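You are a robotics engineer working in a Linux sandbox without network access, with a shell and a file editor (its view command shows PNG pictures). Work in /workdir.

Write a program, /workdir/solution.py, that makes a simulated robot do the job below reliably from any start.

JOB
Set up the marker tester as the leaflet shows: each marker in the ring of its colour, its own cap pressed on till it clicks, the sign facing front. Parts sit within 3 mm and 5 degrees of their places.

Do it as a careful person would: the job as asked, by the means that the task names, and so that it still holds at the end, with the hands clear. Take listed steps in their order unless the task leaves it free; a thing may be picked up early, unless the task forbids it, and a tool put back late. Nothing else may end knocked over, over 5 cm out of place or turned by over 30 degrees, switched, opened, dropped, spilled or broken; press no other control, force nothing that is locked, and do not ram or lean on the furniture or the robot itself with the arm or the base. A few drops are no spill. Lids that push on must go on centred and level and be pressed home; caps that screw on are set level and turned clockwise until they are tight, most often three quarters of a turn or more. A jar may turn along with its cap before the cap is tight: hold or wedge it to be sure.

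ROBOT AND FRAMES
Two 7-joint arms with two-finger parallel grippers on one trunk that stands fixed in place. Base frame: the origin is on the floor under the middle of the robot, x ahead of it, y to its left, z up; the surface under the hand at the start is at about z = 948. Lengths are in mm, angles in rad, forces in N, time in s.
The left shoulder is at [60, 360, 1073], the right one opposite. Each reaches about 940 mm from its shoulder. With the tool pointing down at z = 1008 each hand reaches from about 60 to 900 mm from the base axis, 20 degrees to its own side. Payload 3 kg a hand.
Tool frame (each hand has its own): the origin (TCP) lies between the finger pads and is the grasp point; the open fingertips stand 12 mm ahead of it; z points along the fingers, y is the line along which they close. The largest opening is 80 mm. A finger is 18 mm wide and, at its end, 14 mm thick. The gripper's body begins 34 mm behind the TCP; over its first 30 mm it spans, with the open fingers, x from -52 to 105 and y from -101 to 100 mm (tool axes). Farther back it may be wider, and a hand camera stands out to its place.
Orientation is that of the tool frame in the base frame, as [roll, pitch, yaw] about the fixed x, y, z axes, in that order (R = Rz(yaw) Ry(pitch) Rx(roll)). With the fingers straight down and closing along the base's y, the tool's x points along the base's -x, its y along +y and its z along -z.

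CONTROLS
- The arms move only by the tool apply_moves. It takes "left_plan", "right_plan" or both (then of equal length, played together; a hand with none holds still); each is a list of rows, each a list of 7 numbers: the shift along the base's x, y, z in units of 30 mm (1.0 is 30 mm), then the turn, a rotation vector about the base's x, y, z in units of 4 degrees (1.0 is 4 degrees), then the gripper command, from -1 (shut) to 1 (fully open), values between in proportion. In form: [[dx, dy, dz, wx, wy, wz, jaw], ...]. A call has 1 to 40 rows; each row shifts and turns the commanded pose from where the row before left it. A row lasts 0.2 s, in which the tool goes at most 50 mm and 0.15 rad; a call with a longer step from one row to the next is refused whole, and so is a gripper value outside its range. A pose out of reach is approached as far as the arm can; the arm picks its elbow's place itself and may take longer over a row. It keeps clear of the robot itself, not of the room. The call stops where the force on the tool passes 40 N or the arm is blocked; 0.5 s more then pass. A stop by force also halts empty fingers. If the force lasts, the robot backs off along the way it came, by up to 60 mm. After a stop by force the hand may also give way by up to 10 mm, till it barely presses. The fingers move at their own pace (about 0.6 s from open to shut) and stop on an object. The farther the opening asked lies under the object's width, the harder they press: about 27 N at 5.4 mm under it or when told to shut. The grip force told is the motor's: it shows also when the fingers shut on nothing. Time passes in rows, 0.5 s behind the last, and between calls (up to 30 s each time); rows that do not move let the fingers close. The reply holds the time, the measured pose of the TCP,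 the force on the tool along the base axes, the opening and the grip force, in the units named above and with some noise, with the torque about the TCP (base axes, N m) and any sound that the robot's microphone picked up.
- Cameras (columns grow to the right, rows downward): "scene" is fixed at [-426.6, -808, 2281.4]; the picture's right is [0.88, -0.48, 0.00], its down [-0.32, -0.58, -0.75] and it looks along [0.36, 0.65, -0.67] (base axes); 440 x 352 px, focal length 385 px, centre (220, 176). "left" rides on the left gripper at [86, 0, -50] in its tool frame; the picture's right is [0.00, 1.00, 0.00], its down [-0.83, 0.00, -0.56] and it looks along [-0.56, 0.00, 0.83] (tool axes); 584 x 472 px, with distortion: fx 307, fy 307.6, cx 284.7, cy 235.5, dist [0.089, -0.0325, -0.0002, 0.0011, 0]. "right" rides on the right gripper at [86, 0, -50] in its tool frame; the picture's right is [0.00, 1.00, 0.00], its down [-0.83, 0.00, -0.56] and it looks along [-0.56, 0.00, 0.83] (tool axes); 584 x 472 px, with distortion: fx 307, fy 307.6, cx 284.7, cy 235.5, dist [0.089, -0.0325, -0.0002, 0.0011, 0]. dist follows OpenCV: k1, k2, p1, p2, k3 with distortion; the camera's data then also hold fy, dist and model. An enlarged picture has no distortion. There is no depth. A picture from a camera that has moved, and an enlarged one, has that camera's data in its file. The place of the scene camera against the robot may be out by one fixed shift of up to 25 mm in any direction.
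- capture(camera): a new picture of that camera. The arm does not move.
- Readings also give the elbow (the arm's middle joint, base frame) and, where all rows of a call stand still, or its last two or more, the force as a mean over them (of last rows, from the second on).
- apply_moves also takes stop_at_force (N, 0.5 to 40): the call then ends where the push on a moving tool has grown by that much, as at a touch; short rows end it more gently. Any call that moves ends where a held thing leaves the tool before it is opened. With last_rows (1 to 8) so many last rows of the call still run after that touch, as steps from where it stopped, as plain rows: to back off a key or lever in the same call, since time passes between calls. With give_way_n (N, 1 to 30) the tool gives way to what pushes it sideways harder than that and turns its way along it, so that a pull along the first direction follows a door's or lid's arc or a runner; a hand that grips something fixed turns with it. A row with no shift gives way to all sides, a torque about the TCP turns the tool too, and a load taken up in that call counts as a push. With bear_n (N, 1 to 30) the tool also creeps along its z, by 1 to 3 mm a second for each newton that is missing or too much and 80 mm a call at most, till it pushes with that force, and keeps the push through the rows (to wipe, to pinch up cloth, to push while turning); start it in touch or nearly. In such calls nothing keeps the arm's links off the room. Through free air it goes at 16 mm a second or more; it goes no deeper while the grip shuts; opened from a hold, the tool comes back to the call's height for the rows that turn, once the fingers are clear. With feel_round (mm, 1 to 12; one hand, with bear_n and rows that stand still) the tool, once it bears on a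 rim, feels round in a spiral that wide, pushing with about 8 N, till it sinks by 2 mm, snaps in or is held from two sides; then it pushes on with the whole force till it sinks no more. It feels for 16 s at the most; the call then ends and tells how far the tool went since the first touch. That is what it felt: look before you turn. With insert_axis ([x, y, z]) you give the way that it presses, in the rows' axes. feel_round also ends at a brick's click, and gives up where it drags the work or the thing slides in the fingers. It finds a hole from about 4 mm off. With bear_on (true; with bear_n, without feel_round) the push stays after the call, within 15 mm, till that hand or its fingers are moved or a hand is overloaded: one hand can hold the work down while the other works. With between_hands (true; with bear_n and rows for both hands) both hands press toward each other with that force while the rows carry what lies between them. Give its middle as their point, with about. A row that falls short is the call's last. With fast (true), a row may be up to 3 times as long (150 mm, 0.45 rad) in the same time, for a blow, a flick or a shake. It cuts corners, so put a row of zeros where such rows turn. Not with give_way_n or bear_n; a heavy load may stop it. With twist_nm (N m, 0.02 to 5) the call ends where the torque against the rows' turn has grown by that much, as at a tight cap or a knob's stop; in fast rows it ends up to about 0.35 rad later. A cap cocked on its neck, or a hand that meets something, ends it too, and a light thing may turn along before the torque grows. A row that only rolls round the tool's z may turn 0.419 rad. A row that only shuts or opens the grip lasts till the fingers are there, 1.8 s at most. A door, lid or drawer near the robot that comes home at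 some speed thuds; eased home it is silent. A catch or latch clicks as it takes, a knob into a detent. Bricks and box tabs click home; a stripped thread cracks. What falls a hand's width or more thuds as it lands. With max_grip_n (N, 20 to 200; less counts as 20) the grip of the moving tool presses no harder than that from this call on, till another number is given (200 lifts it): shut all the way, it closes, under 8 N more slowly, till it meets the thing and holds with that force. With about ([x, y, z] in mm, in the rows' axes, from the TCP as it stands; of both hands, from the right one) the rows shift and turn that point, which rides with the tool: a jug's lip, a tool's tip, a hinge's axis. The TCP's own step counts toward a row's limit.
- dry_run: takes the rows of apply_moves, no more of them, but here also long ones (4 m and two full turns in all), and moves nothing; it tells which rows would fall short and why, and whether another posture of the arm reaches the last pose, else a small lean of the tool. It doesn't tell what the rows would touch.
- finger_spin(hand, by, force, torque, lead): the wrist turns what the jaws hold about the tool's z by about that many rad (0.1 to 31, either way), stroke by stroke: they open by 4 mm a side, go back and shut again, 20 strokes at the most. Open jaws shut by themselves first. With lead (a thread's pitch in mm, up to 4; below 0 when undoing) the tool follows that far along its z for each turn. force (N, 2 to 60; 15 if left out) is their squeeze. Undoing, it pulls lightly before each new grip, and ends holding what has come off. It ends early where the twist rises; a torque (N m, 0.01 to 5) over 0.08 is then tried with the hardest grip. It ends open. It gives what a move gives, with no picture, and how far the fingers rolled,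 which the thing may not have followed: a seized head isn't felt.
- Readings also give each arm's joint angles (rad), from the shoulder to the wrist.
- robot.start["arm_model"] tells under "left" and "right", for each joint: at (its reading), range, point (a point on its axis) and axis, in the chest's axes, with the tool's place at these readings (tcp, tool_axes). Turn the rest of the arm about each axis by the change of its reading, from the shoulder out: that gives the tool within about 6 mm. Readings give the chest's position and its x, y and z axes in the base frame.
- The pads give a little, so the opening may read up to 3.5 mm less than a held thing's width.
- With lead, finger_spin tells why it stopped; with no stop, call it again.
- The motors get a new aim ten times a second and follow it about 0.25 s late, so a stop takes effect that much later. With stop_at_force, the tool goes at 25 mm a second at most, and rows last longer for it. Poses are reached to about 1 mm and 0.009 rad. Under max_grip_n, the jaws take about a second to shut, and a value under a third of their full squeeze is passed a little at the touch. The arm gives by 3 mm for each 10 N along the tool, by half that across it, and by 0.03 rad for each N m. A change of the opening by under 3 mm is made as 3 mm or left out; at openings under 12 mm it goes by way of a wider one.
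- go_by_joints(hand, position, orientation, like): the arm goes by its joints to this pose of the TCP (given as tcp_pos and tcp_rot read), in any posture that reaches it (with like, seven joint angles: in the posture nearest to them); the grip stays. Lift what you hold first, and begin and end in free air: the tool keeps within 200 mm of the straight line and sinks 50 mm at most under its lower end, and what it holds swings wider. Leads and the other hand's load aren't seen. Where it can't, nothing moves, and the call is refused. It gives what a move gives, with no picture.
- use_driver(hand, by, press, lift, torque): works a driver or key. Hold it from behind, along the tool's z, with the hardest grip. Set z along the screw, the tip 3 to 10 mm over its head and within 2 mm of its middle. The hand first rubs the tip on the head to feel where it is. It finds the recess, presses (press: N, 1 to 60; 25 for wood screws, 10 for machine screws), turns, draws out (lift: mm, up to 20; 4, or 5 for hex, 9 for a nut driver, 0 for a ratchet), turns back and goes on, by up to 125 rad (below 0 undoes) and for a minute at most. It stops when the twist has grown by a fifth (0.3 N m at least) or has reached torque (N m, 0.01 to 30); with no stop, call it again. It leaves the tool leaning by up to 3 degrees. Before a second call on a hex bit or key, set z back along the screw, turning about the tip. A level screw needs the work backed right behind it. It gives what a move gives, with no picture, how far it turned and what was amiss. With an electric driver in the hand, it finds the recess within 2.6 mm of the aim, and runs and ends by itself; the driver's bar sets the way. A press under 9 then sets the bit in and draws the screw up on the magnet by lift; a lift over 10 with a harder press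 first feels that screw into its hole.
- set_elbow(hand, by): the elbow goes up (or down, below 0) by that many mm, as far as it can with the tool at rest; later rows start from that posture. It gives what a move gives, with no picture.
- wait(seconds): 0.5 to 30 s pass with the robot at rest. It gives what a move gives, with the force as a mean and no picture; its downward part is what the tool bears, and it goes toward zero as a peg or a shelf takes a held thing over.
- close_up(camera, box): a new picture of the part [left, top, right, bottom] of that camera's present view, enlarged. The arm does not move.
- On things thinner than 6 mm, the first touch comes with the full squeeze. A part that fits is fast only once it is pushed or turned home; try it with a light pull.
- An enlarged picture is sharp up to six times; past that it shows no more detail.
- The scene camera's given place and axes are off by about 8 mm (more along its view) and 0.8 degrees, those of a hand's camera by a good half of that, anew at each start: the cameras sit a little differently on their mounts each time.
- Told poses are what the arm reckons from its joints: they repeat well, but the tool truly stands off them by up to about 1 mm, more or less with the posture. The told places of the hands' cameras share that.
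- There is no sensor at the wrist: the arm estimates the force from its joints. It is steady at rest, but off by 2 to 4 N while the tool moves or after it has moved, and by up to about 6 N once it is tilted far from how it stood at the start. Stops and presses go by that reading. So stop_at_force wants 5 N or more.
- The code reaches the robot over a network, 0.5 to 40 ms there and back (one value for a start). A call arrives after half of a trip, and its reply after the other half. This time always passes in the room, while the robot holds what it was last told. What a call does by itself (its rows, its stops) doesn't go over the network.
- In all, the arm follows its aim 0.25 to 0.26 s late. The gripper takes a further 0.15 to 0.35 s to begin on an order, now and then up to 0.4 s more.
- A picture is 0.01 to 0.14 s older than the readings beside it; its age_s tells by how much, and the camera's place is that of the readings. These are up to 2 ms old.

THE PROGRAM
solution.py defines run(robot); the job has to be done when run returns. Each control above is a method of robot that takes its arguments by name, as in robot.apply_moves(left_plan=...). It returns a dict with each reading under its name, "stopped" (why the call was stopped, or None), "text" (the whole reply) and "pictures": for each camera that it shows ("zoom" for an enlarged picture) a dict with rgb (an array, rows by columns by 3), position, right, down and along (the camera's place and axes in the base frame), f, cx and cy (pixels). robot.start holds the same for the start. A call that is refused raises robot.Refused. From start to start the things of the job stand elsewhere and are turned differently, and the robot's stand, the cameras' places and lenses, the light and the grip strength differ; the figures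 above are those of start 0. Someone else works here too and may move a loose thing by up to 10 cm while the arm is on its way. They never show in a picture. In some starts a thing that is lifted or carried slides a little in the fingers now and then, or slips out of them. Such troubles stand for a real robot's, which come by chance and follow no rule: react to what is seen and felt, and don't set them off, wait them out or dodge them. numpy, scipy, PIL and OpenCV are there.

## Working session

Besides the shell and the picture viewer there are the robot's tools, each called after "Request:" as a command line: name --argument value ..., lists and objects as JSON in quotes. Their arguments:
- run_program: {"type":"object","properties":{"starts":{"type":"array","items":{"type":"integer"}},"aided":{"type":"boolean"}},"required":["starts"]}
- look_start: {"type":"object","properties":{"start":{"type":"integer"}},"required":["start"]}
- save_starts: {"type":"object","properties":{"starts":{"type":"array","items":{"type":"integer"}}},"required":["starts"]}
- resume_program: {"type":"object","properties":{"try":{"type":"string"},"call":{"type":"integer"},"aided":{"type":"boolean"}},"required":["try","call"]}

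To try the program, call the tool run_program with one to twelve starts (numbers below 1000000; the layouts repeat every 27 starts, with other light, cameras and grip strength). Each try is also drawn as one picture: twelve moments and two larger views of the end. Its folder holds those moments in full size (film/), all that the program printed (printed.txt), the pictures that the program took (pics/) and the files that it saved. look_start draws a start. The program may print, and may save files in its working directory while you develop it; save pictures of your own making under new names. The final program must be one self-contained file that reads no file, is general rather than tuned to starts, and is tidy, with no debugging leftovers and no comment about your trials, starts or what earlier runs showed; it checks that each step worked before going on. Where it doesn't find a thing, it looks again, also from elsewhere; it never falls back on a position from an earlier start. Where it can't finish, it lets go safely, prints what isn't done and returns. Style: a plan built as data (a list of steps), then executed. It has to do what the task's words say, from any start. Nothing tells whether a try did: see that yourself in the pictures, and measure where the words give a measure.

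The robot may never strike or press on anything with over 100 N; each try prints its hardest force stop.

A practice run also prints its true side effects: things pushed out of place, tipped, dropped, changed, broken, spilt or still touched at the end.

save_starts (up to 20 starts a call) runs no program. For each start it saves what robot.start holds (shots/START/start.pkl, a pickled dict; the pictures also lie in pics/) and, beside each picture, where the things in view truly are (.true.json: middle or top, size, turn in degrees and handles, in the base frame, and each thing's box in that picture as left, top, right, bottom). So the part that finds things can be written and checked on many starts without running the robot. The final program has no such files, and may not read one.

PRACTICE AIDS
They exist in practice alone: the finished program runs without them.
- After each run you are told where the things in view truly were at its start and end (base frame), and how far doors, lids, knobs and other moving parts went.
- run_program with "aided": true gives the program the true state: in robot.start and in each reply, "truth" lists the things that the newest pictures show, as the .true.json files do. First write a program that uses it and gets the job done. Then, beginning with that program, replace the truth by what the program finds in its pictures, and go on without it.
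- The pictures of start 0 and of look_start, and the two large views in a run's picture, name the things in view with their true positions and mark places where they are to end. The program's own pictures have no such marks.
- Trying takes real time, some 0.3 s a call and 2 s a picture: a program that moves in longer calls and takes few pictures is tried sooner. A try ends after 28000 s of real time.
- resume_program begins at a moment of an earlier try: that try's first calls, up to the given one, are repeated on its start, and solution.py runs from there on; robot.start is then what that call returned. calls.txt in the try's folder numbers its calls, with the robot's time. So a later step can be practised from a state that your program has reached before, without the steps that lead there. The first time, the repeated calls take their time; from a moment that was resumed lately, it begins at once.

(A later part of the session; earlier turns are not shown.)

Request:
run_program --starts '[0,3,1]' --aided true

```text
start 0: the program ran to its end; ended at 716 s after 476 calls; force stops 0; side effects: none; picture: runs/014_start0/film.png
truly, at the start (base frame, mm): tester marker middle [790.0, 235.0, 1022.0], turned -90.0 degrees; tester marker middle [720.0, 235.0, 1022.0], turned -90.0 degrees; tester marker middle [790.0, 295.0, 1022.0], turned -90.0 degrees; tester marker middle [650.0, 235.0, 1022.0], turned -90.0 degrees; tester marker middle [720.0, 295.0, 1022.0], turned -90.0 degrees; tester marker middle [650.0, 295.0, 1022.0], turned -90.0 degrees; marker sign middle [755.0, -221.0, 1046.0], turned 180.0 degrees; marker cap middle [773.0, -155.0, 969.0], turned 0.0 degrees; marker cap middle [638.0, -114.0, 969.0], turned -88.0 degrees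; marker cap middle [720.0, -95.0, 982.0], turned -90.0 degrees; marker cap middle [790.0, -95.0, 982.0], turned -90.0 degrees; marker cap middle [650.0, -155.0, 982.0], turned -90.0 degrees; marker cap middle [720.0, -155.0, 982.0], turned -90.0 degrees; kitchen scale tare button middle [619.0, 530.0, 967.0], slid to -0.0 (shut 0.0, open 2.0); marker kit board middle [725.0, 60.0, 965.0], turned -90.0 degrees; wooden marker stand middle [741.0, 60.0, 986.0], turned -90.0 degrees
truly, at the end (base frame, mm): tester marker middle [709.0, 112.0, 1030.0], turned -129.0 degrees; tester marker middle [709.0, 60.0, 1030.0], turned -100.0 degrees; tester marker middle [710.0, 8.0, 1030.0], turned -60.0 degrees; tester marker middle [755.0, 113.0, 1050.0], turned -129.0 degrees; tester marker middle [756.0, 60.0, 1050.0], turned -80.0 degrees; tester marker middle [756.0, 8.0, 1050.0], turned -70.0 degrees; marker sign middle [791.0, 60.0, 1081.0], turned -90.0 degrees; marker cap middle [709.0, 112.0, 1082.0], turned -123.0 degrees; marker cap middle [709.0, 60.0, 1082.0], turned -133.0 degrees; marker cap middle [710.0, 8.0, 1082.0], turned -61.0 degrees; marker cap middle [755.0, 113.0, 1102.0], turned -89.0 degrees; marker cap middle [756.0, 60.0, 1102.0], turned -70.0 degrees; marker cap middle [756.0, 8.0, 1102.0], turned -90.0 degrees
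truly, parts that move: kitchen scale tare button slides from 0 (shut) to 2 (open) mm: -0 at the start, -0 to -0 on the way, -0 at the end
Trouble: the orange cap is not seen in the fingers
Trouble: the red cap is no longer where it was
The marker tester is set up.

start 3: the program ran to its end; ended at 576 s after 415 calls; force stops 1, the hardest at 40 N; side effects: none; picture: runs/014_start3/film.png
truly, at the start (base frame, mm): tester marker middle [790.0, 285.0, 1022.0], turned -90.0 degrees; tester marker middle [720.0, 285.0, 1022.0], turned -90.0 degrees; tester marker middle [790.0, 345.0, 1022.0], turned -90.0 degrees; tester marker middle [650.0, 285.0, 1022.0], turned -90.0 degrees; tester marker middle [720.0, 345.0, 1022.0], turned -90.0 degrees; tester marker middle [650.0, 345.0, 1022.0], turned -90.0 degrees; marker sign middle [755.0, -172.0, 1046.0], turned 180.0 degrees; marker cap middle [790.0, -105.0, 982.0], turned -90.0 degrees; marker cap middle [650.0, -45.0, 982.0], turned -90.0 degrees; marker cap middle [720.0, -45.0, 982.0], turned -90.0 degrees; marker cap middle [790.0, -45.0, 982.0], turned -90.0 degrees; marker cap middle [650.0, -105.0, 982.0], turned -90.0 degrees; marker cap middle [720.0, -105.0, 982.0], turned -90.0 degrees
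truly, at the end (base frame, mm): tester marker middle [709.0, 162.0, 1030.0], turned -90.0 degrees; tester marker middle [709.0, 110.0, 1030.0], turned -89.0 degrees; tester marker middle [709.0, 59.0, 1030.0], turned -50.0 degrees; tester marker middle [755.0, 163.0, 1050.0], turned -99.0 degrees; tester marker middle [755.0, 111.0, 1050.0], turned -80.0 degrees; tester marker middle [755.0, 59.0, 1050.0], turned -100.0 degrees; marker sign middle [790.0, 100.0, 1092.0], turned -90.0 degrees; marker cap middle [709.0, 162.0, 1082.0], turned -80.0 degrees; marker cap middle [709.0, 110.0, 1082.0], turned -91.0 degrees; marker cap middle [709.0, 59.0, 1082.0], turned -60.0 degrees; marker cap middle [755.0, 163.0, 1102.0], turned -111.0 degrees; marker cap middle [755.0, 111.0, 1102.0], turned -60.0 degrees; marker cap middle [755.0, 59.0, 1102.0], turned -80.0 degrees; wooden marker stand middle [741.0, 111.0, 986.0], turned -90.0 degrees; marker tester leaflet middle [988.0, 170.0, 1171.0], turned -90.0 degrees; marker kit board middle [725.0, 110.0, 965.0], turned -90.0 degrees
truly, parts that move: kitchen scale tare button slides from 0 (shut) to 2 (open) mm: -0 at the start, -0 to -0 on the way, -0 at the end
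Trouble: the sign does not stand upright in its slot
Trouble: the left hand was stopped on its way: stopped in row 5 (right hand): the force on the tool passed its limit at 40 N (the readings are from after the stop) (hand on the other arm); the commanded pose is now the measured one
Trouble: the right hand did not get where it was sent
CRASH NoRoute('the left hand found no route')

start 1: the program ran to its end; ended at 872 s after 598 calls; force stops 0; side effects: none; picture: runs/014_start1/film.png
truly, at the start (base frame, mm): tester marker middle [790.0, 335.0, 1022.0], turned -90.0 degrees; tester marker middle [720.0, 335.0, 1022.0], turned -90.0 degrees; tester marker middle [790.0, 395.0, 1022.0], turned -90.0 degrees; tester marker middle [650.0, 335.0, 1022.0], turned -90.0 degrees; tester marker middle [720.0, 395.0, 1022.0], turned -90.0 degrees; tester marker middle [650.0, 395.0, 1022.0], turned -90.0 degrees; marker sign middle [755.0, -122.0, 1046.0], turned 180.0 degrees; marker cap middle [779.0, -70.0, 968.0], turned 28.0 degrees; marker cap middle [634.0, 12.0, 968.0], turned -37.0 degrees; marker cap middle [720.0, 5.0, 982.0], turned -90.0 degrees; marker cap middle [777.0, -12.0, 969.0], turned -114.0 degrees; marker cap middle [650.0, -55.0, 982.0], turned -90.0 degrees; marker cap middle [701.0, -45.0, 969.0], turned 131.0 degrees; wooden marker stand middle [741.0, 160.0, 986.0], turned -90.0 degrees; marker kit board middle [725.0, 160.0, 965.0], turned -90.0 degrees
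truly, at the end (base frame, mm): tester marker middle [708.0, 212.0, 1030.0], turned -89.0 degrees; tester marker middle [708.0, 160.0, 1030.0], turned -100.0 degrees; tester marker middle [708.0, 108.0, 1030.0], turned -51.0 degrees; tester marker middle [754.0, 212.0, 1050.0], turned -100.0 degrees; tester marker middle [754.0, 160.0, 1050.0], turned -79.0 degrees; tester marker middle [754.0, 108.0, 1050.0], turned -90.0 degrees; marker sign middle [786.0, 159.0, 1081.0], turned -90.0 degrees; marker cap middle [708.0, 212.0, 1082.0], turned -154.0 degrees; marker cap middle [708.0, 160.0, 1082.0], turned 179.0 degrees; marker cap middle [708.0, 108.0, 1082.0], turned -60.0 degrees; marker cap middle [754.0, 212.0, 1102.0], turned 151.0 degrees; marker cap middle [754.0, 160.0, 1102.0], turned -69.0 degrees; marker cap middle [754.0, 108.0, 1102.0], turned -155.0 degrees; marker tester leaflet middle [988.0, 220.0, 1171.0], turned -90.0 degrees; wooden marker stand middle [741.0, 160.0, 986.0], turned -90.0 degrees; marker kit board middle [725.0, 160.0, 965.0], turned -90.0 degrees
truly, parts that move: kitchen scale tare button slides from 0 (shut) to 2 (open) mm: -0 at the start, -0 to -0 on the way, -0 at the end
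Trouble: the blue cap is no longer where it was
Trouble: the sign does not stand upright in its slot
Trouble: the sign does not stand upright in its slot
Trouble: the sign does not stand upright in its slot
Trouble: the sign does not stand upright in its slot
Trouble: the sign does not stand upright in its slot
Trouble: the sign does not stand upright in its slot
CRASH NoRoute('the left hand found no route')
```

```bash
cd /workdir && ls && ls dev runs && wc -l dev/*.py && cat dev/p1.py
```

```text
data
dev
pics
runs
shots
solution.py
start0
dev:
build.sh
collect.py
colstat.py
dbg.py
geo.py
layouts.py
lg.sh
lib.py
m0.pkl
mont.py
off.py
p1.py
p2.py
p3.py
p4.py
plancheck.py
prof.py
rect.py
vis0.py

runs:
002_start1
004_start0
005_start0
006_start0
007_start0
008_start0
009_start0
010_start0
011_start1
011_start13
011_start17
011_start18
011_start19
011_start2
011_start20
011_start4
011_start5
011_start6
011_start7
011_start9
012_start0
012_start3
013_start3
014_start0
014_start1
014_start3
   15 dev/collect.py
   33 dev/colstat.py
   96 dev/dbg.py
   47 dev/geo.py
   21 dev/layouts.py
   48 dev/lib.py
   13 dev/mont.py
   40 dev/off.py
  469 dev/p1.py
  236 dev/p2.py
  426 dev/p3.py
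  270 dev/p4.py
   49 dev/plancheck.py
   21 dev/prof.py
   29 dev/rect.py
   38 dev/vis0.py
 1851 total
"""Sets up the marker tester in the leaflet's order: back row of markers, their caps, front row, their caps, sign.

Lengths are in mm and angles in degrees. Everything is found with the hand cameras, which are first calibrated on
the stand's rings. Grips and routes are chosen against a model of the hand and of what has been seen.
"""
import itertools
from dataclasses import dataclass

import cv2
import numpy as np
from scipy.ndimage import gaussian_filter1d
from scipy.optimize import least_squares
from scipy.spatial import ConvexHull
from scipy.spatial.transform import Rotation

# ---------------------------------------------------------------- geometry

UP = np.array([0.0, 0.0, 1.0])
DOWN = np.diag([-1.0, 1.0, -1.0])


class Trouble(Exception):
    """A check failed; the step has to be tried afresh."""


class NoRoute(Trouble):
    """An arm can't get to a pose; it has not moved."""


def unit(v):
    return v / np.maximum(np.linalg.norm(v, axis=-1, keepdims=True), 1e-9)


def dot(a, b):
    return np.sum(a * b, axis=-1)


def turn(vector):
    """Rotation matrices from rotation vectors."""
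    return Rotation.from_rotvec(np.array(vector, float), degrees=True).as_matrix()


def about(axis, angle):
    """Rotation matrices about the x, y or z axis."""
    return turn(np.multiply.outer(angle, np.eye(3)["xyz".index(axis)]))


def turn_vector(R):
    return Rotation.from_matrix(R).as_rotvec(degrees=True)


def swing(a, b):
    """The shortest rotation vector that takes direction a to direction b."""
    normal = np.cross(a, b) + [0.0, 1e-7, 0.0]
    return unit(normal) * np.degrees(np.arctan2(np.linalg.norm(normal, axis=-1), dot(a, b)))[..., None]


def heading(v):
    return np.degrees(np.arctan2(v[..., 1], v[..., 0]))


def wrap(angle):
    return (angle + 180) % 360 - 180


def pointing(azimuth, tilt):
    """The tool's orientation with the fingers tilted from straight down toward an azimuth, the camera below them."""
    return about("z", azimuth) @ about("y", -np.asarray(tilt, float)) @ DOWN


def grid(*axes):
    """All combinations of the given values, one to a row."""
    return np.stack(np.meshgrid(*axes, indexing="ij"), -1).reshape(-1, len(axes)).astype(float)


class Pose:
    """A rigid placement, or a batch of them."""

    def __init__(self, p=(0, 0, 0), R=np.eye(3)):
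        self.p, self.R = np.asarray(p, float), np.asarray(R, float)

    def __matmul__(self, other):
        return Pose(self.p + np.einsum("...ij,...j->...i", self.R, other.p), self.R @ other.R)

    def __call__(self, points):
        return np.asarray(points, float) @ self.R.T + self.p

    def __getitem__(self, index):
        return Pose(self.p[index], self.R[index])

    @property
    def axis(self):
        return self.R[..., 2]

    def inverse(self):
        back = np.swapaxes(self.R, -1, -2)
        return Pose(-np.einsum("...ij,...j->...i", back, self.p), back)

    def raised(self, by):
        return Pose(self.p + np.multiply.outer(by, UP), self.R)

    def nudged(self, change, pivot=(0, 0, 0)):
        """Shifted along and turned about its own axes, the turn being about a pivot."""
        R = turn(change[3:])
        return self @ Pose(change[:3] + pivot - R @ pivot, R)


def batch(poses):
    return Pose([pose.p for pose in poses], [pose.R for pose in poses])


def lathe(profile, sides=32):
    """Points on a body of revolution given as (height, radius) pairs."""
    angles = np.linspace(0, 2 * np.pi, sides, endpoint=False)
    return np.array([(r * np.cos(a), r * np.sin(a), h) for h, r in profile for a in angles])


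def block(xs, ys, zs, spacing):
    """Points on the top and the sides of a box."""
    points = grid(*(np.linspace(lo, hi, int(np.ceil((hi - lo) / spacing)) + 1) for lo, hi in (xs, ys, zs)))
    return points[np.isin(points[:, 0], xs) | np.isin(points[:, 1], ys) | (points[:, 2] == zs[1])]


# ---------------------------------------------------------------- the kit's shapes
# The kit's frame lies under the middle of the stand, on the board; x points to its back, y to the left.

TABLE_HEIGHT, BOARD_THICKNESS = 948.0, 11.0
BOARD = ((-171, 139), (-310, 310), (-BOARD_THICKNESS, 0))
TIERS = [((-58, -10), (-85, 85), (0, 35)), ((-10, 58), (-85, 85), (0, 55))]
RACK = ((-117, 74), (148, 260), (0, 24))
NEST = ((-68, 68), (-96, 96), (0, 7))
HOLDER = ((-40, 68), (-292, -268), (0, 24))
PEGS = grid((-91, -21, 49), (-215, -155), (0,))
RINGS = np.array([(x, y, z) for x, z in ((13, 55), (-33, 35)) for y in (52, 0, -52)], float)
ROWS = (range(0, 3), range(3, 6))
RING_OUTSIDE, RING_INSIDE, HOLE_DEPTH = 18.4, 11.1, 27.5
SLOT_FLOOR, SLOT_DEPTH = np.array([49.0, 0.0, 35.0]), 20.0
BARREL_LENGTH, MARKER_LENGTH, CAP_LENGTH = 92.0, 127.0, 46.4
SIGN_HALF_WIDTH, SIGN_HEIGHT = 77.0, 175.0

FIXTURES = np.vstack(
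    [block(*box, 7) for box in TIERS] + [block(*box, 10) for box in (RACK, NEST, HOLDER)]
    + [peg + lathe([(7, 6.1), (13, 6.1), (14.3, 4)], 12) for peg in PEGS]
    + [grid((137,), range(-170, 291, 12), (30, 55, 78))]
    + [grid((150 + 0.72 * rise,), range(-170, 291, 20), (80 + rise,)) for rise in range(0, 270, 20)])
STORES = np.vstack([block(*RACK[:2], (0, MARKER_LENGTH), 14), block((-66, 94), HOLDER[1], (0, SIGN_HEIGHT), 14)])


@dataclass(frozen=True, eq=False)
class Shape:
    """A part's form. Its z runs up from the end that goes in first; the sign's print faces its -x."""
    name: str
    length: float          # of the coloured body
    width: float           # between the fingers
    outline: np.ndarray    # corners of the coloured body
    surface: np.ndarray    # points on the whole part
    core: tuple            # the whole part as a rounded box: middle, half sizes, radius


MARKER = Shape("marker", BARREL_LENGTH, 18.0, lathe([(0, 8), (1, 8.85), (91.3, 8.85), (92, 8.4)]),
               lathe([(h, 9) for h in np.linspace(0, 92, 12)] + [(100, 7.3), (108, 7.3), (119, 3.3), (127, 1)], 10),
               ((0, 0, 63.5), (0, 0, 58), 9.0))
NECK, NIB = lathe([(92, 7.25), (108, 7.25), (118.5, 3)]), lathe([(118.5, 2.3), (122, 2.3), (127, 0.6)], 12)
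CAP = Shape("cap", CAP_LENGTH, 19.5, lathe([(0, 9.75), (35, 9.75), (46.4, 8.95)]),
            lathe([(h, 9.75) for h in np.linspace(0, 46.4, 8)] + [(46.4, 4)], 14),
            ((0, 0, 23.2), (0, 0, 17), 10.0))
SIGN = Shape("sign", SIGN_HEIGHT, 3.0, grid((-1.5, 1.5), (-SIGN_HALF_WIDTH, SIGN_HALF_WIDTH), (0, SIGN_HEIGHT)),
             grid((0,), np.linspace(-SIGN_HALF_WIDTH, SIGN_HALF_WIDTH, 21), np.linspace(0, SIGN_HEIGHT, 23)),
             ((0, 0, SIGN_HEIGHT / 2), (1.5, SIGN_HALF_WIDTH, SIGN_HEIGHT / 2), 0.0))


@dataclass(eq=False)
class Part:
    shape: Shape
    colour: str = None
    ring: int = None
    pose: Pose = None      # where it was last seen or felt
    known: bool = False    # whether it is believed to be there still
    ends_known: bool = False
    done: bool = False
    troubles: int = 0

    def __str__(self):
        return " ".join(filter(None, (self.colour, self.shape.name)))

    @property
    def middle(self):
        return self.pose((0, 0, self.shape.length / 2))

    @property
    def upright(self):
        return abs(self.pose.axis[2]) > 0.7

    @property
    def bodies(self):
        """The convex pieces that show in a picture, as corners and colour."""
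        return [(self.shape.outline, self.colour)] + [(NECK, "white"), (NIB, self.colour)] * (self.shape is MARKER)


def end_for_end(pose, shape):
    return pose @ Pose((0, 0, shape.length), about("x", 180))


def inside(box, points, margin=0.0):
    (x0, x1), (y0, y1), _ = box
    x, y = points[..., 0], points[..., 1]
    return (x > x0 - margin) & (x < x1 + margin) & (y > y0 - margin) & (y < y1 + margin)


def support_height(points):
    """The height of what lies under points of the kit's frame."""
    height = np.full(points.shape[:-1], -BOARD_THICKNESS)
    for box in (BOARD, RACK, *TIERS):
        height[inside(box, points)] = box[2][1]
    return height


# ---------------------------------------------------------------- vision

BOARD_RGB = np.array([130.0, 112.0, 79.0])
HUES = {"red": (1, 16, 0.45), "orange": (26, 8, 0.7), "green": (120, 45, 0.24),
        "blue": (225, 26, 0.24), "purple": (293, 38, 0.22)}    # middle, half range, least saturation
COLOURS = (*HUES, "black")


def ramp(value, middle, width):
    return np.clip(0.5 + (value - middle) / width, 0, 1)


class View:
    """A picture with its camera's corrected pose and colour balance."""

    def __init__(self, picture, mount=np.zeros(6), gain=1.0):
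        left, _, right = np.linalg.svd(np.array([picture[k] for k in ("right", "down", "along")]).T)
        self.picture = picture
        self.told = Pose(picture["position"], left @ right)
        self.camera = self.told.nudged(mount)
        self.rgb = cv2.GaussianBlur(np.float32(picture["rgb"] * gain), (0, 0), 0.6)
        self.maps = {}

    def project(self, points, camera=None):
        lens, local = self.picture, (camera or self.camera).inverse()(points)
        x, y = (local[..., i] / np.maximum(local[..., 2], 1.0) for i in (0, 1))
        if "dist" in lens:
            k1, k2, p1, p2, k3 = lens["dist"]
            rr = np.minimum(x * x + y * y, 2.0)
            bulge = 1 + rr * (k1 + rr * (k2 + rr * k3))
            x, y = (x * bulge + 2 * p1 * x * y + p2 * (rr + 2 * x * x),
                    y * bulge + 2 * p2 * x * y + p1 * (rr + 2 * y * y))
        return np.stack([lens["f"] * x + lens["cx"], lens.get("fy", lens["f"]) * y + lens["cy"]], -1)

    def scale(self, points):
        """Pixels per mm at these points."""
        return self.picture["f"] / np.maximum(dot(points - self.camera.p, self.camera.axis), 1.0)

    def shows(self, pixels, border=2):
        return np.all((pixels >= border) & (pixels <= np.array(self.rgb.shape[1::-1]) - 1 - border), axis=-1)

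    @staticmethod
    def read(image, pixels):
        """The image's values at these pixels; zero outside it."""
        flat = np.float32(pixels).reshape(-1, 2)
        rows = np.resize(flat, (len(flat) // 1000 + 1, 1000, 2))
        values = cv2.remap(image, rows, None, cv2.INTER_LINEAR).reshape(-1, *image.shape[2:])
        return values[:len(flat)].reshape(*pixels.shape[:-1], *image.shape[2:])

    def likeness(self, colour):
        """For each pixel, from 0 to 1, how well it shows this colour."""
        if colour not in self.maps:
            hue, saturation, value = cv2.split(cv2.cvtColor(self.rgb / 255, cv2.COLOR_RGB2HSV))
            value, chroma = value * 255, value * saturation * 255
            if colour == "black":
                mirrors_wood = abs(hue - 37) < 15
                like = ramp(-value, -58, 20) * ramp(-chroma, np.where(mirrors_wood, -28, -19), 10)
            elif colour == "white":
                like = ramp(value, 65, 20) * ramp(-saturation, -0.25, 0.1)
            else:
                middle, spread, least = HUES[colour]
                like = ramp(-abs(wrap(hue - middle)), -spread, 6) * ramp(saturation, least, 0.12)
                like *= ramp(value, 62, 30) if colour == "orange" else ramp(chroma, 11, 6)
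            self.maps[colour] = np.float32(like)
        return self.maps[colour]

    def share(self, colour, points):
        return self.read(self.likeness(colour), self.project(points))


def silhouette(view, bodies, pose, spacing):
    """For each convex body: its colour, points on its outline that no nearer body hides, and their outward normals."""
    nearer = []
    for corners, colour in sorted(bodies, key=lambda body: np.linalg.norm(pose(body[0].mean(0)) - view.camera.p)):
        pixels = view.project(pose(corners))
        hull = ConvexHull(pixels, qhull_options="QJ")
        ring = np.append(hull.vertices, hull.vertices[0])
        edges = np.diff(pixels[ring], axis=0)
        along = np.append(0, np.cumsum(np.linalg.norm(edges, axis=1))) / view.scale(pose(corners.mean(0)))
        at = np.linspace(0, along[-1], int(np.clip(along[-1] / spacing, 4, 200)), endpoint=False)
        points = np.stack([np.interp(at, along, corners[ring, i]) for i in range(3)], 1)
        normals = unit(edges[np.searchsorted(along, at, "right") - 1, ::-1] * (1, -1))
        spots = view.project(pose(points))
        free = view.shows(spots, 6)
        for sides in nearer:
            free &= (spots @ sides[:, :2].T + sides[:, 2]).max(1) > 2
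        nearer.append(hull.equations)
        yield colour, points[free], normals[free]


def find_edges(view, points, normals, colour, reach):
    """Looks up to `reach` mm along the normals for the body's edge. Gives the pixels found and which are trustworthy."""
    scale = np.median(view.scale(points))
    half = int(2 * max(reach * scale, 1.5)) + 6
    steps = 0.5 * np.arange(-half, half + 1)
    start = view.project(points)
    lines = start[:, None] + normals[:, None] * steps[:, None]
    if colour and reach > 1:
        strength = -60 * gaussian_filter1d(view.read(view.likeness(colour), lines), 2.5, axis=1, order=1)
    else:
        strength = np.linalg.norm(gaussian_filter1d(view.read(view.rgb, lines), 2, axis=1, order=1), axis=2)
    peak = 4 + (strength * (1 - 0.3 * (steps / steps[-1]) ** 2))[:, 4:-4].argmax(1)
    before, best, after = (strength[np.arange(len(points)), peak + i] for i in (-1, 0, 1))
    offset = steps[peak] + 0.25 * (before - after) / np.minimum(before - 2 * best + after, -1e-6)
    good = (best >= np.maximum(before, after)) & (best > 1.2) & view.shows(lines[:, [0, -1]], 0).all(1)
    found = start + normals * np.where(good, offset, 0)[:, None]
    if colour:
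        within = found[:, None] - normals[:, None] * (1.5 + scale * np.array([[0.5], [1.5], [2.5], [4]]))
        good &= view.read(view.likeness(colour), within).max(1) > 0.4
    return found, good


@dataclass
class Fit:
    pose: Pose
    quality: float    # the share of the outline in view that has an edge where the pose puts it
    misfit: float


def fit(views, bodies, guess, spread, reaches=(5, 2.5, 1.2, 0.7), usable=None, start=None):
    """Moves a set of convex bodies (corners, colour) until their outlines lie on the edges in the pictures.

    `spread` tells how far the pose may be from the guess, along and about its own axes, and `usable` picks
    the points of the outline that nothing hides. A rod's glossy flanks only tell where its axis is, not how near.
    """
    everything = np.vstack([corners for corners, _ in bodies])
    pivot, spacing = everything.mean(0), np.linalg.norm(np.ptp(everything, axis=0)) / 60
    change = np.zeros(6) if start is None else start
    for reach in reaches:
        pose, seen, total, whole = guess.nudged(change, pivot), [], 0, 0
        for view in views:
            for colour, points, normals in silhouette(view, bodies, pose, spacing):
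                placed = pose(points)
                keep = usable(view, placed) if usable and len(points) else np.ones(len(points), bool)
                if keep.any():
                    found, good = find_edges(view, placed[keep], normals[keep], colour, reach)
                    points, normals, placed = points[keep][good], normals[keep][good], placed[keep][good]
                    points[~np.isin(points[:, 2], everything[:, 2]) & (np.hypot(*points.T[:2]) < 10), :2] = 0
                    found = found[good] + view.project(pose(points)) - view.project(placed)
                    seen.append((view, points, found, normals / (view.scale(placed)[:, None] + 1.3)))
                total, whole = total + keep.sum(), whole + len(keep)
        if sum(len(points) for _, points, _, _ in seen) < 12:
            return Fit(guess, 0.0, 1.0)

        def gaps(trial):
            moved = guess.nudged(trial, pivot)
            return np.concatenate([dot(view.project(moved(points)) - found, weights)
                                   for view, points, found, weights in seen])

        def residuals(trial):
            gap = gaps(trial) / (0.25 * reach)
            return np.append(0.5 * np.sign(gap) * np.sqrt(np.log1p(gap * gap)), trial / spread)

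        change = least_squares(residuals, change, method="lm", max_nfev=120).x
    gap, total = abs(gaps(change)), max(total, 0.6 * whole, 50 * len(views))
    return Fit(guess.nudged(change, pivot), np.sum(gap < 0.5) / total,
               1 - np.sum(np.exp(-(gap / 0.3) ** 2)) / total)


def ring_band(radius, centre=(0, 0, 0)):
    return lathe([(0, radius)], 16) + centre


def search_stand(view):
    """The stand's rough pose in a wide picture, from its pattern of six rings, or None."""
    step = 2.0
    xs, ys = np.arange(380, 940, step), np.arange(-560, 600, step)
    marked = np.maximum.reduce([view.likeness(colour) for colour in COLOURS])
    radius = step * np.hypot(*np.mgrid[-13:14, -13:14])
    band = np.float32((radius > RING_INSIDE + 1) & (radius < RING_OUTSIDE - 1))
    around = np.float32((radius > RING_OUTSIDE + 2) & (radius < RING_OUTSIDE + 7))
    level, ringness = TABLE_HEIGHT + BOARD_THICKNESS, {}
    for z in set(RINGS[:, 2]):
        plan = view.read(marked, view.project(grid(xs, ys, (level + z,)))).reshape(len(xs), len(ys))
        ringness[z] = cv2.filter2D(plan, -1, band / band.sum() - around / around.sum())
    best, pose = 0.42, None
    for yaw in range(-60, 61, 3):
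        offsets = np.rint(RINGS @ about("z", yaw).T / step).astype(int)
        score = np.mean([np.roll(ringness[ring[2]], -offset[:2], (0, 1)) for ring, offset in zip(RINGS, offsets)], 0)
        i, j = np.unravel_index(score.argmax(), score.shape)
        if score[i, j] > best:
            best, pose = score[i, j], Pose((xs[i], ys[j], level), about("z", yaw))
    return pose


def read_ring_colours(view, kit):
    """Gives each ring the colour that it shows, each colour once."""
    shares = [{colour: view.share(colour, kit(ring_band(14.7, ring))).mean() for colour in COLOURS} for ring in RINGS]
    return max(itertools.permutations(COLOURS), key=lambda order: sum(s[c] for s, c in zip(shares, order)))


def rod_pattern(part):
    """What a picture of a rod should and should not show: colour, weight, places along it and to its sides."""
    length, radius = part.shape.length, part.shape.width / 2
    body, beside = length * np.linspace(0.1, 0.9, 5), (-radius - 4, radius + 4)
    pattern = [(part.colour, 1.0, grid(body, (-0.7 * radius, 0, 0.7 * radius))), (part.colour, -0.6, grid(body, beside))]
    if part.shape is CAP:
        return pattern + [(part.colour, -0.3, grid((-11, length + 11), (0,)))]
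    return pattern + [("white", 0.6, grid((98, 107), (-4, 4))), ("white", -0.3, grid((100, 112), beside)),
                      ("white", -0.3, grid((70, 80), (-6, 6))), (part.colour, 0.3, grid((120, 123), (0,)))]


def search_rod(views, part, kit, others):
    """Rough poses of a marker or cap, the likeliest first. `others` are things of its colour that are accounted for."""
    maps = [{colour: view.likeness(colour).copy() for colour in (part.colour, "white")} for view in views]
    for (view, like), corners in itertools.product(zip(views, maps), others):
        if np.all(view.scale(corners) < 30):
            cv2.fillConvexPoly(like[part.colour], cv2.convexHull(np.int32(view.project(corners))), 0.15)
    spots = grid(np.arange(-290, 150, 3), np.arange(-420, 420, 3), (0,))
    floor, anchor = support_height(spots), 0.85 * BARREL_LENGTH if part.shape is MARKER else CAP_LENGTH / 2
    yaws = range(0, 360 if part.shape is MARKER else 180, 10)
    options = [(floor + part.shape.width / 2, [about("z", yaw) @ about("y", 90) for yaw in yaws]),
               (np.where(inside(RACK, spots) & (part.shape is MARKER), 0, floor) + anchor, [np.eye(3)])]
    found = []
    for height, turns in options:
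        anchors = kit(spots + np.outer(height, UP))
        pixels = [view.project(anchors) for view in views]
        lit = np.prod([(view.read(cv2.blur(like[part.colour], (9, 9)), at) + 0.1) * view.shows(at)
                       for view, like, at in zip(views, maps, pixels)], 0) ** (1 / len(views))
        anchors = anchors[np.argsort(-lit)[:min(1200, np.sum(lit > 0.2))]]
        for R in turns if len(anchors) else ():
            axis, score = R[:, 2], 0
            for (view, like), (colour, weight, places) in itertools.product(zip(views, maps), rod_pattern(part)):
                across = unit(np.cross(anchors - view.camera.p, axis))
                points = anchors + (places[:, :1, None] - anchor) * axis + places[:, 1:, None] * across
                score += weight * view.read(like[colour], view.project(points)).mean(0) / len(views)
            found.append((score.max(), Pose(anchors[score.argmax()] - anchor * axis, R)))
    return [pose for score, pose in sorted(found, key=lambda item: -item[0])[:3] if score > 0.3]


def mouth_evidence(views, part, usable):
    """Above zero where the cap's mouth is at the end where its pose has it; a size of one or more is a clear sign.

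    A mouth is darker than its rim, and the closed end tapers.
    """
    sides = (part.pose, end_for_end(part.pose, CAP))
    fits = [fit(views, part.bodies, side, np.array([1, 1, 1, 2, 2, 0.01]), (0.7, 0.7), usable) for side in sides]
    evidence = (fits[1].misfit - fits[0].misfit) / 0.1
    for view, (sign, side) in itertools.product(views, zip((1, -1), sides)):
        facing = dot(unit(side.p - view.camera.p), side.axis)
        bore, rim = side(lathe([(0, 2), (0, 4), (0, 6)], 24)), side(lathe([(0, 8.4)], 24))
        if facing > 0.35 and view.shows(view.project(side.p), 20) and usable(view, bore).mean() > 0.8:
            bore, rim = (view.read(view.rgb, view.project(points)).sum(1) for points in (bore, rim))
            darkness = 1 - np.percentile(bore, 30) / np.median(rim)
            evidence += sign * facing * np.clip((darkness - 0.14) / 0.1, -1, 1)
    return evidence


def shows_print(views, pose):
    """Whether the sign's face in these views, its -x one, bears the coloured strokes."""
    face = pose(grid((-1.5,), range(-55, 56, 2), range(60, 150)))
    return sum(view.share(colour, face).mean() for view in views for colour in ("red", "green", "blue")) > 0.02
```

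```bash
cd /workdir && cat dev/p2.py
```

```text
# ---------------------------------------------------------------- arms

UPPER_ARM, FOREARM, FOREARM_KINK, WRIST_BACK, WRIST_ASIDE = 326.6, 392.8, 0.21, 207.0, 88.0
PAD_MIDDLE = 3.0
HAND_BOXES = [(Pose((-39.5, 0, -65.5)), (13.5, 22, 20.5)),             # behind the palm
              (Pose((96, 0, -68), about("y", -34)), (15, 15, 15)),     # camera
              (Pose((56, 0, -85), about("y", -25)), (34, 6, 6))]       # its stalk
HAND_CORNERS = np.vstack([grid((-20, 20), (-101, 101), (-34,)), grid((-31, 31), (-101, 101), (-95, -150)),
                          lathe([(-100, 45), (-290, 45)], 12)]
                         + [at(grid(*[(-h, h) for h in half])) for at, half in HAND_BOXES])
FAR = 30.0    # a clearance beyond which nothing is gained
TOUCH = 8.0    # N


def box_distance(*beyond):
    """The distance from a box, given how far a point lies beyond each pair of its faces."""
    return np.sqrt(sum(np.maximum(b, 0) ** 2 for b in beyond)) + np.minimum(np.maximum.reduce(beyond), 0)


def hand_distance(points, opening):
    """The distance of points of the tool's frame from the fingers, the palm, the camera and the wrist."""
    x, y, z = abs(points[:, 0]), abs(points[:, 1]), points[:, 2]
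    out = y - opening / 2
    parts = [box_distance(x - np.where(z < -7, 10.5, 9), np.maximum(-out, out - 14.5 - np.clip(12 - z, 0, 34) / 3),
                          abs(z + 11) - 23),
             box_distance(x - np.clip(20 - (z + 34) / 5.5, 20, 31), y - 101, abs(z + 92) - 58),
             box_distance(np.hypot(x, y) - 45, abs(z + 195) - 95)]
    parts += [box_distance(*(abs(at.inverse()(points)) - half).T) for at, half in HAND_BOXES]
    return np.minimum.reduce(parts)


def fingertip_height(R):
    """How high the lowest corner of the slightly open fingers is above the TCP."""
    return 12 * R[..., 2, 2] - abs(R[..., 2, :2]) @ (9, 29)


def segment_distance(points, a, b):
    """The least distance of the points from each of the segments a-b."""
    line = b - a
    along, squared = points @ line.T - dot(a, line), dot(points, points)[:, None] - 2 * points @ a.T + dot(a, a)
    share = np.clip(along / dot(line, line), 0, 1)
    return np.sqrt(abs(squared - 2 * share * along + share ** 2 * dot(line, line)).min(0, initial=1e6))


class Hand:
    """One arm with its gripper and camera."""

    def __init__(self, robot, side):
        self.robot, self.side = robot, side
        self.outward = 1 if side == "left" else -1
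        self.reply = start = robot.start
        self.shoulder = np.add(start["chest position"], np.array(start["arm_model"][side]["point"][0]) @ start["chest axes"])
        self.opening = 80.0
        self.held = None          # the part in the fingers
        self.hold = None          # its pose in the tool's frame
        self.clicked = False      # whether a click was heard since this was last cleared
        self.mount, self.gain = np.zeros(6), 1.0
        self.lens = View(start["pictures"][side])
        self.eye = self.pose.inverse() @ self.lens.told

    def reading(self, name):
        return self.reply[f"{self.side}_{name}"]

    @property
    def pose(self):
        return Pose(self.reading("tcp_pos"), Rotation.from_euler("xyz", self.reading("tcp_rot")).as_matrix())

    def azimuth_to(self, point):
        return heading(point - self.shoulder)

    # -- the arm as a model

    def posture(self, tools):
        """For tool poses, with the elbow up: the elbow, the wrist, the way from it to the tool's axis, the wrist's bend."""
        hub = wrist = tools.p - WRIST_BACK * tools.axis
        for _ in range(4):
            line = unit(wrist - self.shoulder)
            upward = unit(UP - line * line[..., 2:])
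            span = np.clip(np.linalg.norm(wrist - self.shoulder, axis=-1, keepdims=True), 150, UPPER_ARM + FOREARM - 1)
            dip = np.arccos((FOREARM ** 2 + span ** 2 - UPPER_ARM ** 2) / (2 * FOREARM * span))
            forearm = line * np.cos(dip + FOREARM_KINK) - upward * np.sin(dip + FOREARM_KINK)
            ahead = unit(forearm - tools.axis * dot(forearm, tools.axis)[..., None])
            wrist = hub - WRIST_ASIDE * ahead
        elbow = wrist - FOREARM * (line * np.cos(dip) - upward * np.sin(dip))
        return elbow, wrist, ahead, np.degrees(np.arccos(np.clip(dot(forearm, tools.axis), -1, 1)))

    def roll(self, tools):
        """How far tool poses are turned about the fingers from the arm's own direction, counted outward."""
        yaw = heading(-(turn(swing(tools.axis, -UP)) @ tools.R)[..., 0])
        return wrap(self.outward * (yaw - self.azimuth_to(tools.p)) + 45) - 45

    def ease(self, tools):
        """How well tool poses are within the arm's range: mm of reach to spare, less near the joints' ends."""
        _, wrist, _, bend = self.posture(tools)
        spare = UPPER_ARM + FOREARM + 4 - np.linalg.norm(wrist - self.shoulder, axis=-1)
        roll = self.roll(tools)
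        return np.minimum.reduce([spare, 115 - roll, roll + 210, 168 - bend])

    def clearance(self, tools, cloud, floor, opening, load=None):
        """The least distance of the hand, the forearm and a load (shape, hold) from the points and the floor."""
        opening = np.broadcast_to(opening, len(tools.p))
        least = np.full(len(tools.p), FAR)
        tall = cloud[cloud[:, 2] > floor + 50][::2]
        for first in range(0, len(least), 100):
            rows = slice(first, first + 100)
            some = tools[rows]
            local = np.float32(cloud) @ np.float32(some.R) - np.float32(some.p[:, None] @ some.R)
            near = (local[..., 2] < 12 + FAR) & (abs(local[..., 1]) < 101 + FAR) & (abs(local[..., 0] - 30) < 90 + FAR)
            pose_index = np.nonzero(near)[0]
            np.minimum.at(least[rows], pose_index, hand_distance(local[near], opening[rows][pose_index]))
            if load:
                middle, half, radius = load[0].core
                beyond = abs(load[1].inverse()(local) - middle) - half
                least[rows] = np.minimum(least[rows], box_distance(*np.moveaxis(beyond, -1, 0)).min(1) - radius)
        elbow, wrist, ahead, _ = self.posture(tools)
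        inward = self.outward * np.cross(tools.axis, ahead)
        for end, radius in ((wrist + 78 * inward, 54), (wrist + 80 * ahead, 48), (elbow, 58)):
            above = np.minimum(wrist[:, 2], end[:, 2]) - floor
            least = np.minimum(least, np.minimum(segment_distance(tall, wrist, end), above) - radius)
        lowest = np.minimum(fingertip_height(tools.R) + 5, (tools.R[:, 2] @ HAND_CORNERS.T).min(1))
        return np.minimum(least, tools.p[:, 2] + lowest - floor)

    def between(self, a, b, step, angle_step):
        """Poses from a to b; the hand rolls the way that its last joint allows."""
        tilts = [swing(-UP, pose.axis) for pose in (a, b)]
        yaws = [self.azimuth_to(pose.p) + self.outward * self.roll(pose) for pose in (a, b)]
        angle = np.linalg.norm(tilts[1] - tilts[0]) + abs(yaws[1] - yaws[0])
        count = int(max(1, np.ceil(np.linalg.norm(b.p - a.p) / step), np.ceil(angle / angle_step)))
        return [Pose(a.p + s * (b.p - a.p), turn(tilts[0] + s * (tilts[1] - tilts[0]))
                     @ about("z", yaws[0] + s * (yaws[1] - yaws[0])) @ DOWN) for s in np.arange(1, count + 1) / count]

    def along(self, start, stops, step, angle_step):
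        return [pose for a, b in zip([start, *stops], stops) for pose in self.between(a, b, step, angle_step)]

    # -- moving

    def rows(self, poses):
        jaw = float(np.clip(self.opening / 40 - 1, -1, 1))
        return [[*map(float, (b.p - a.p) / 30), *map(float, turn_vector(b.R @ a.R.T) / 4), jaw]
                for a, b in zip([self.pose, *poses], poses)]

    def can_follow(self, stops):
        rows = self.rows(self.along(self.pose, stops, 200, 40))[:40]
        return "fall short" not in self.robot.dry_run(**{f"{self.side}_plan": rows})["text"]

    def play(self, poses, **options):
        """Runs through at most 40 poses, a row for each. Tells whether the way was cut short."""
        self.reply = self.robot.apply_moves(**{f"{self.side}_plan": self.rows(poses)}, **options)
        self.clicked |= any(word in str(self.reply.get("heard")) for word in ("snap", "click"))
        if self.held:
            part, part.pose = self.held, self.pose @ self.hold
            if self.reading("opening") < 0.5 * part.shape.width:
                self.held, part.known = None, False
                raise Trouble(f"the {part} slipped out of the fingers")
        return bool(self.reply["stopped"])

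    def miss(self, goal):
        """How far the fingers, and what they might hold, are from where a goal would have them."""
        pose = self.pose
        return np.linalg.norm(pose.p - goal.p) + np.linalg.norm(turn_vector(pose.R @ goal.R.T))

    def follow(self, stops, slow=None, within=3.0):
        """Goes through free air by way of these poses, slowly where asked, and comes to rest at the last."""
        poses = []
        for i, (a, b) in enumerate(zip([self.pose, *stops], stops)):
            poses += self.between(a, b, *((14, 4) if slow is None or slow[i] else (36, 7))) + [b]
        for _ in range(len(poses) // 38 + 3):
            if self.play(poses[:38]):
                raise Trouble(f"the {self.side} hand was stopped on its way: {self.reply['stopped']}")
            if len(poses) <= 38 and self.miss(stops[-1]) < within:
                return
            poses = poses[38:] or stops[-1:]
            poses = self.between(self.pose, poses[0], 14, 4) + poses
        if self.miss(stops[-1]) > 5:
            raise Trouble(f"the {self.side} hand did not get where it was sent")

    def rise(self, by):
        self.follow([self.pose.raised(by)], within=8)

    def feel(self, goal):
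        """Creeps toward the goal. Tells whether it touched something."""
        return self.play(self.between(self.pose, goal, 4.5, 3)[:40], stop_at_force=TOUCH)

    def press_down(self, force):
        self.play([self.pose] * 8, bear_n=force, insert_axis=[0, 0, -1])

    def open(self, width):
        self.held = None
        if width != self.opening:
            self.opening = width
            self.play([self.pose])

    def grip(self, part, pick, hold, width):
        """Shuts the fingers on a part that should be about this wide; they centre it between them."""
        error, before = self.pose.inverse() @ pick, self.opening
        self.open(0.0)
        gap = self.reading("opening")
        if not max(width - 4, width / 2) < gap < width + 3:
            self.open(before)
            part.known = False
            raise Trouble(f"the fingers shut to {gap} mm on the {part}")
        self.held, self.hold = part, Pose(error.p * (1, 0, 1), about("y", turn_vector(error.R)[1])) @ hold

    # -- looking

    def picture(self, points=None):
        """A wide picture, or one enlarged on these points. The view also holds the tool's pose at that moment."""
        box = None
        if points is not None:
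            pixels = self.lens.project(points, (self.pose @ self.eye).nudged(self.mount))
            size = np.array(self.lens.rgb.shape[1::-1]) - 1
            half = size / 2 * np.clip(np.max(np.ptp(pixels, axis=0) / size) * 1.1, 1 / 6, 1)
            middle = np.clip((pixels.min(0) + pixels.max(0)) / 2, half, size - half)
            if half[0] < 0.42 * size[0]:
                box = [int(round(v)) for v in (*(middle - half), *(middle + half))]
        if box:
            picture = self.robot.close_up(camera=self.side, box=box)["pictures"]["zoom"]
        else:
            picture = self.robot.capture(camera=self.side)["pictures"][self.side]
        view = View(picture, self.mount, self.gain)
        view.tool, view.opening = view.told @ self.eye.inverse(), self.reading("opening")
        return view


def past_fingers(view, points):
    """Which points the view's own fingers don't hide or crowd."""
    ends, eye = view.tool.inverse()(points), view.tool.inverse()(view.camera.p)
    hidden = np.zeros(len(points), bool)
    for x in (11, 0, -11):
        share = np.clip((eye[0] - x) / np.maximum(eye[0] - ends[:, 0], 1e-3), 0, 1.1)
        _, y, z = (eye + share[:, None] * (ends - eye)).T
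        out = abs(y) - view.opening / 2
        hidden |= (share < 1.1) & (z < 14.5) & (out > -2.5) & (out < 30)
    return ~hidden
```

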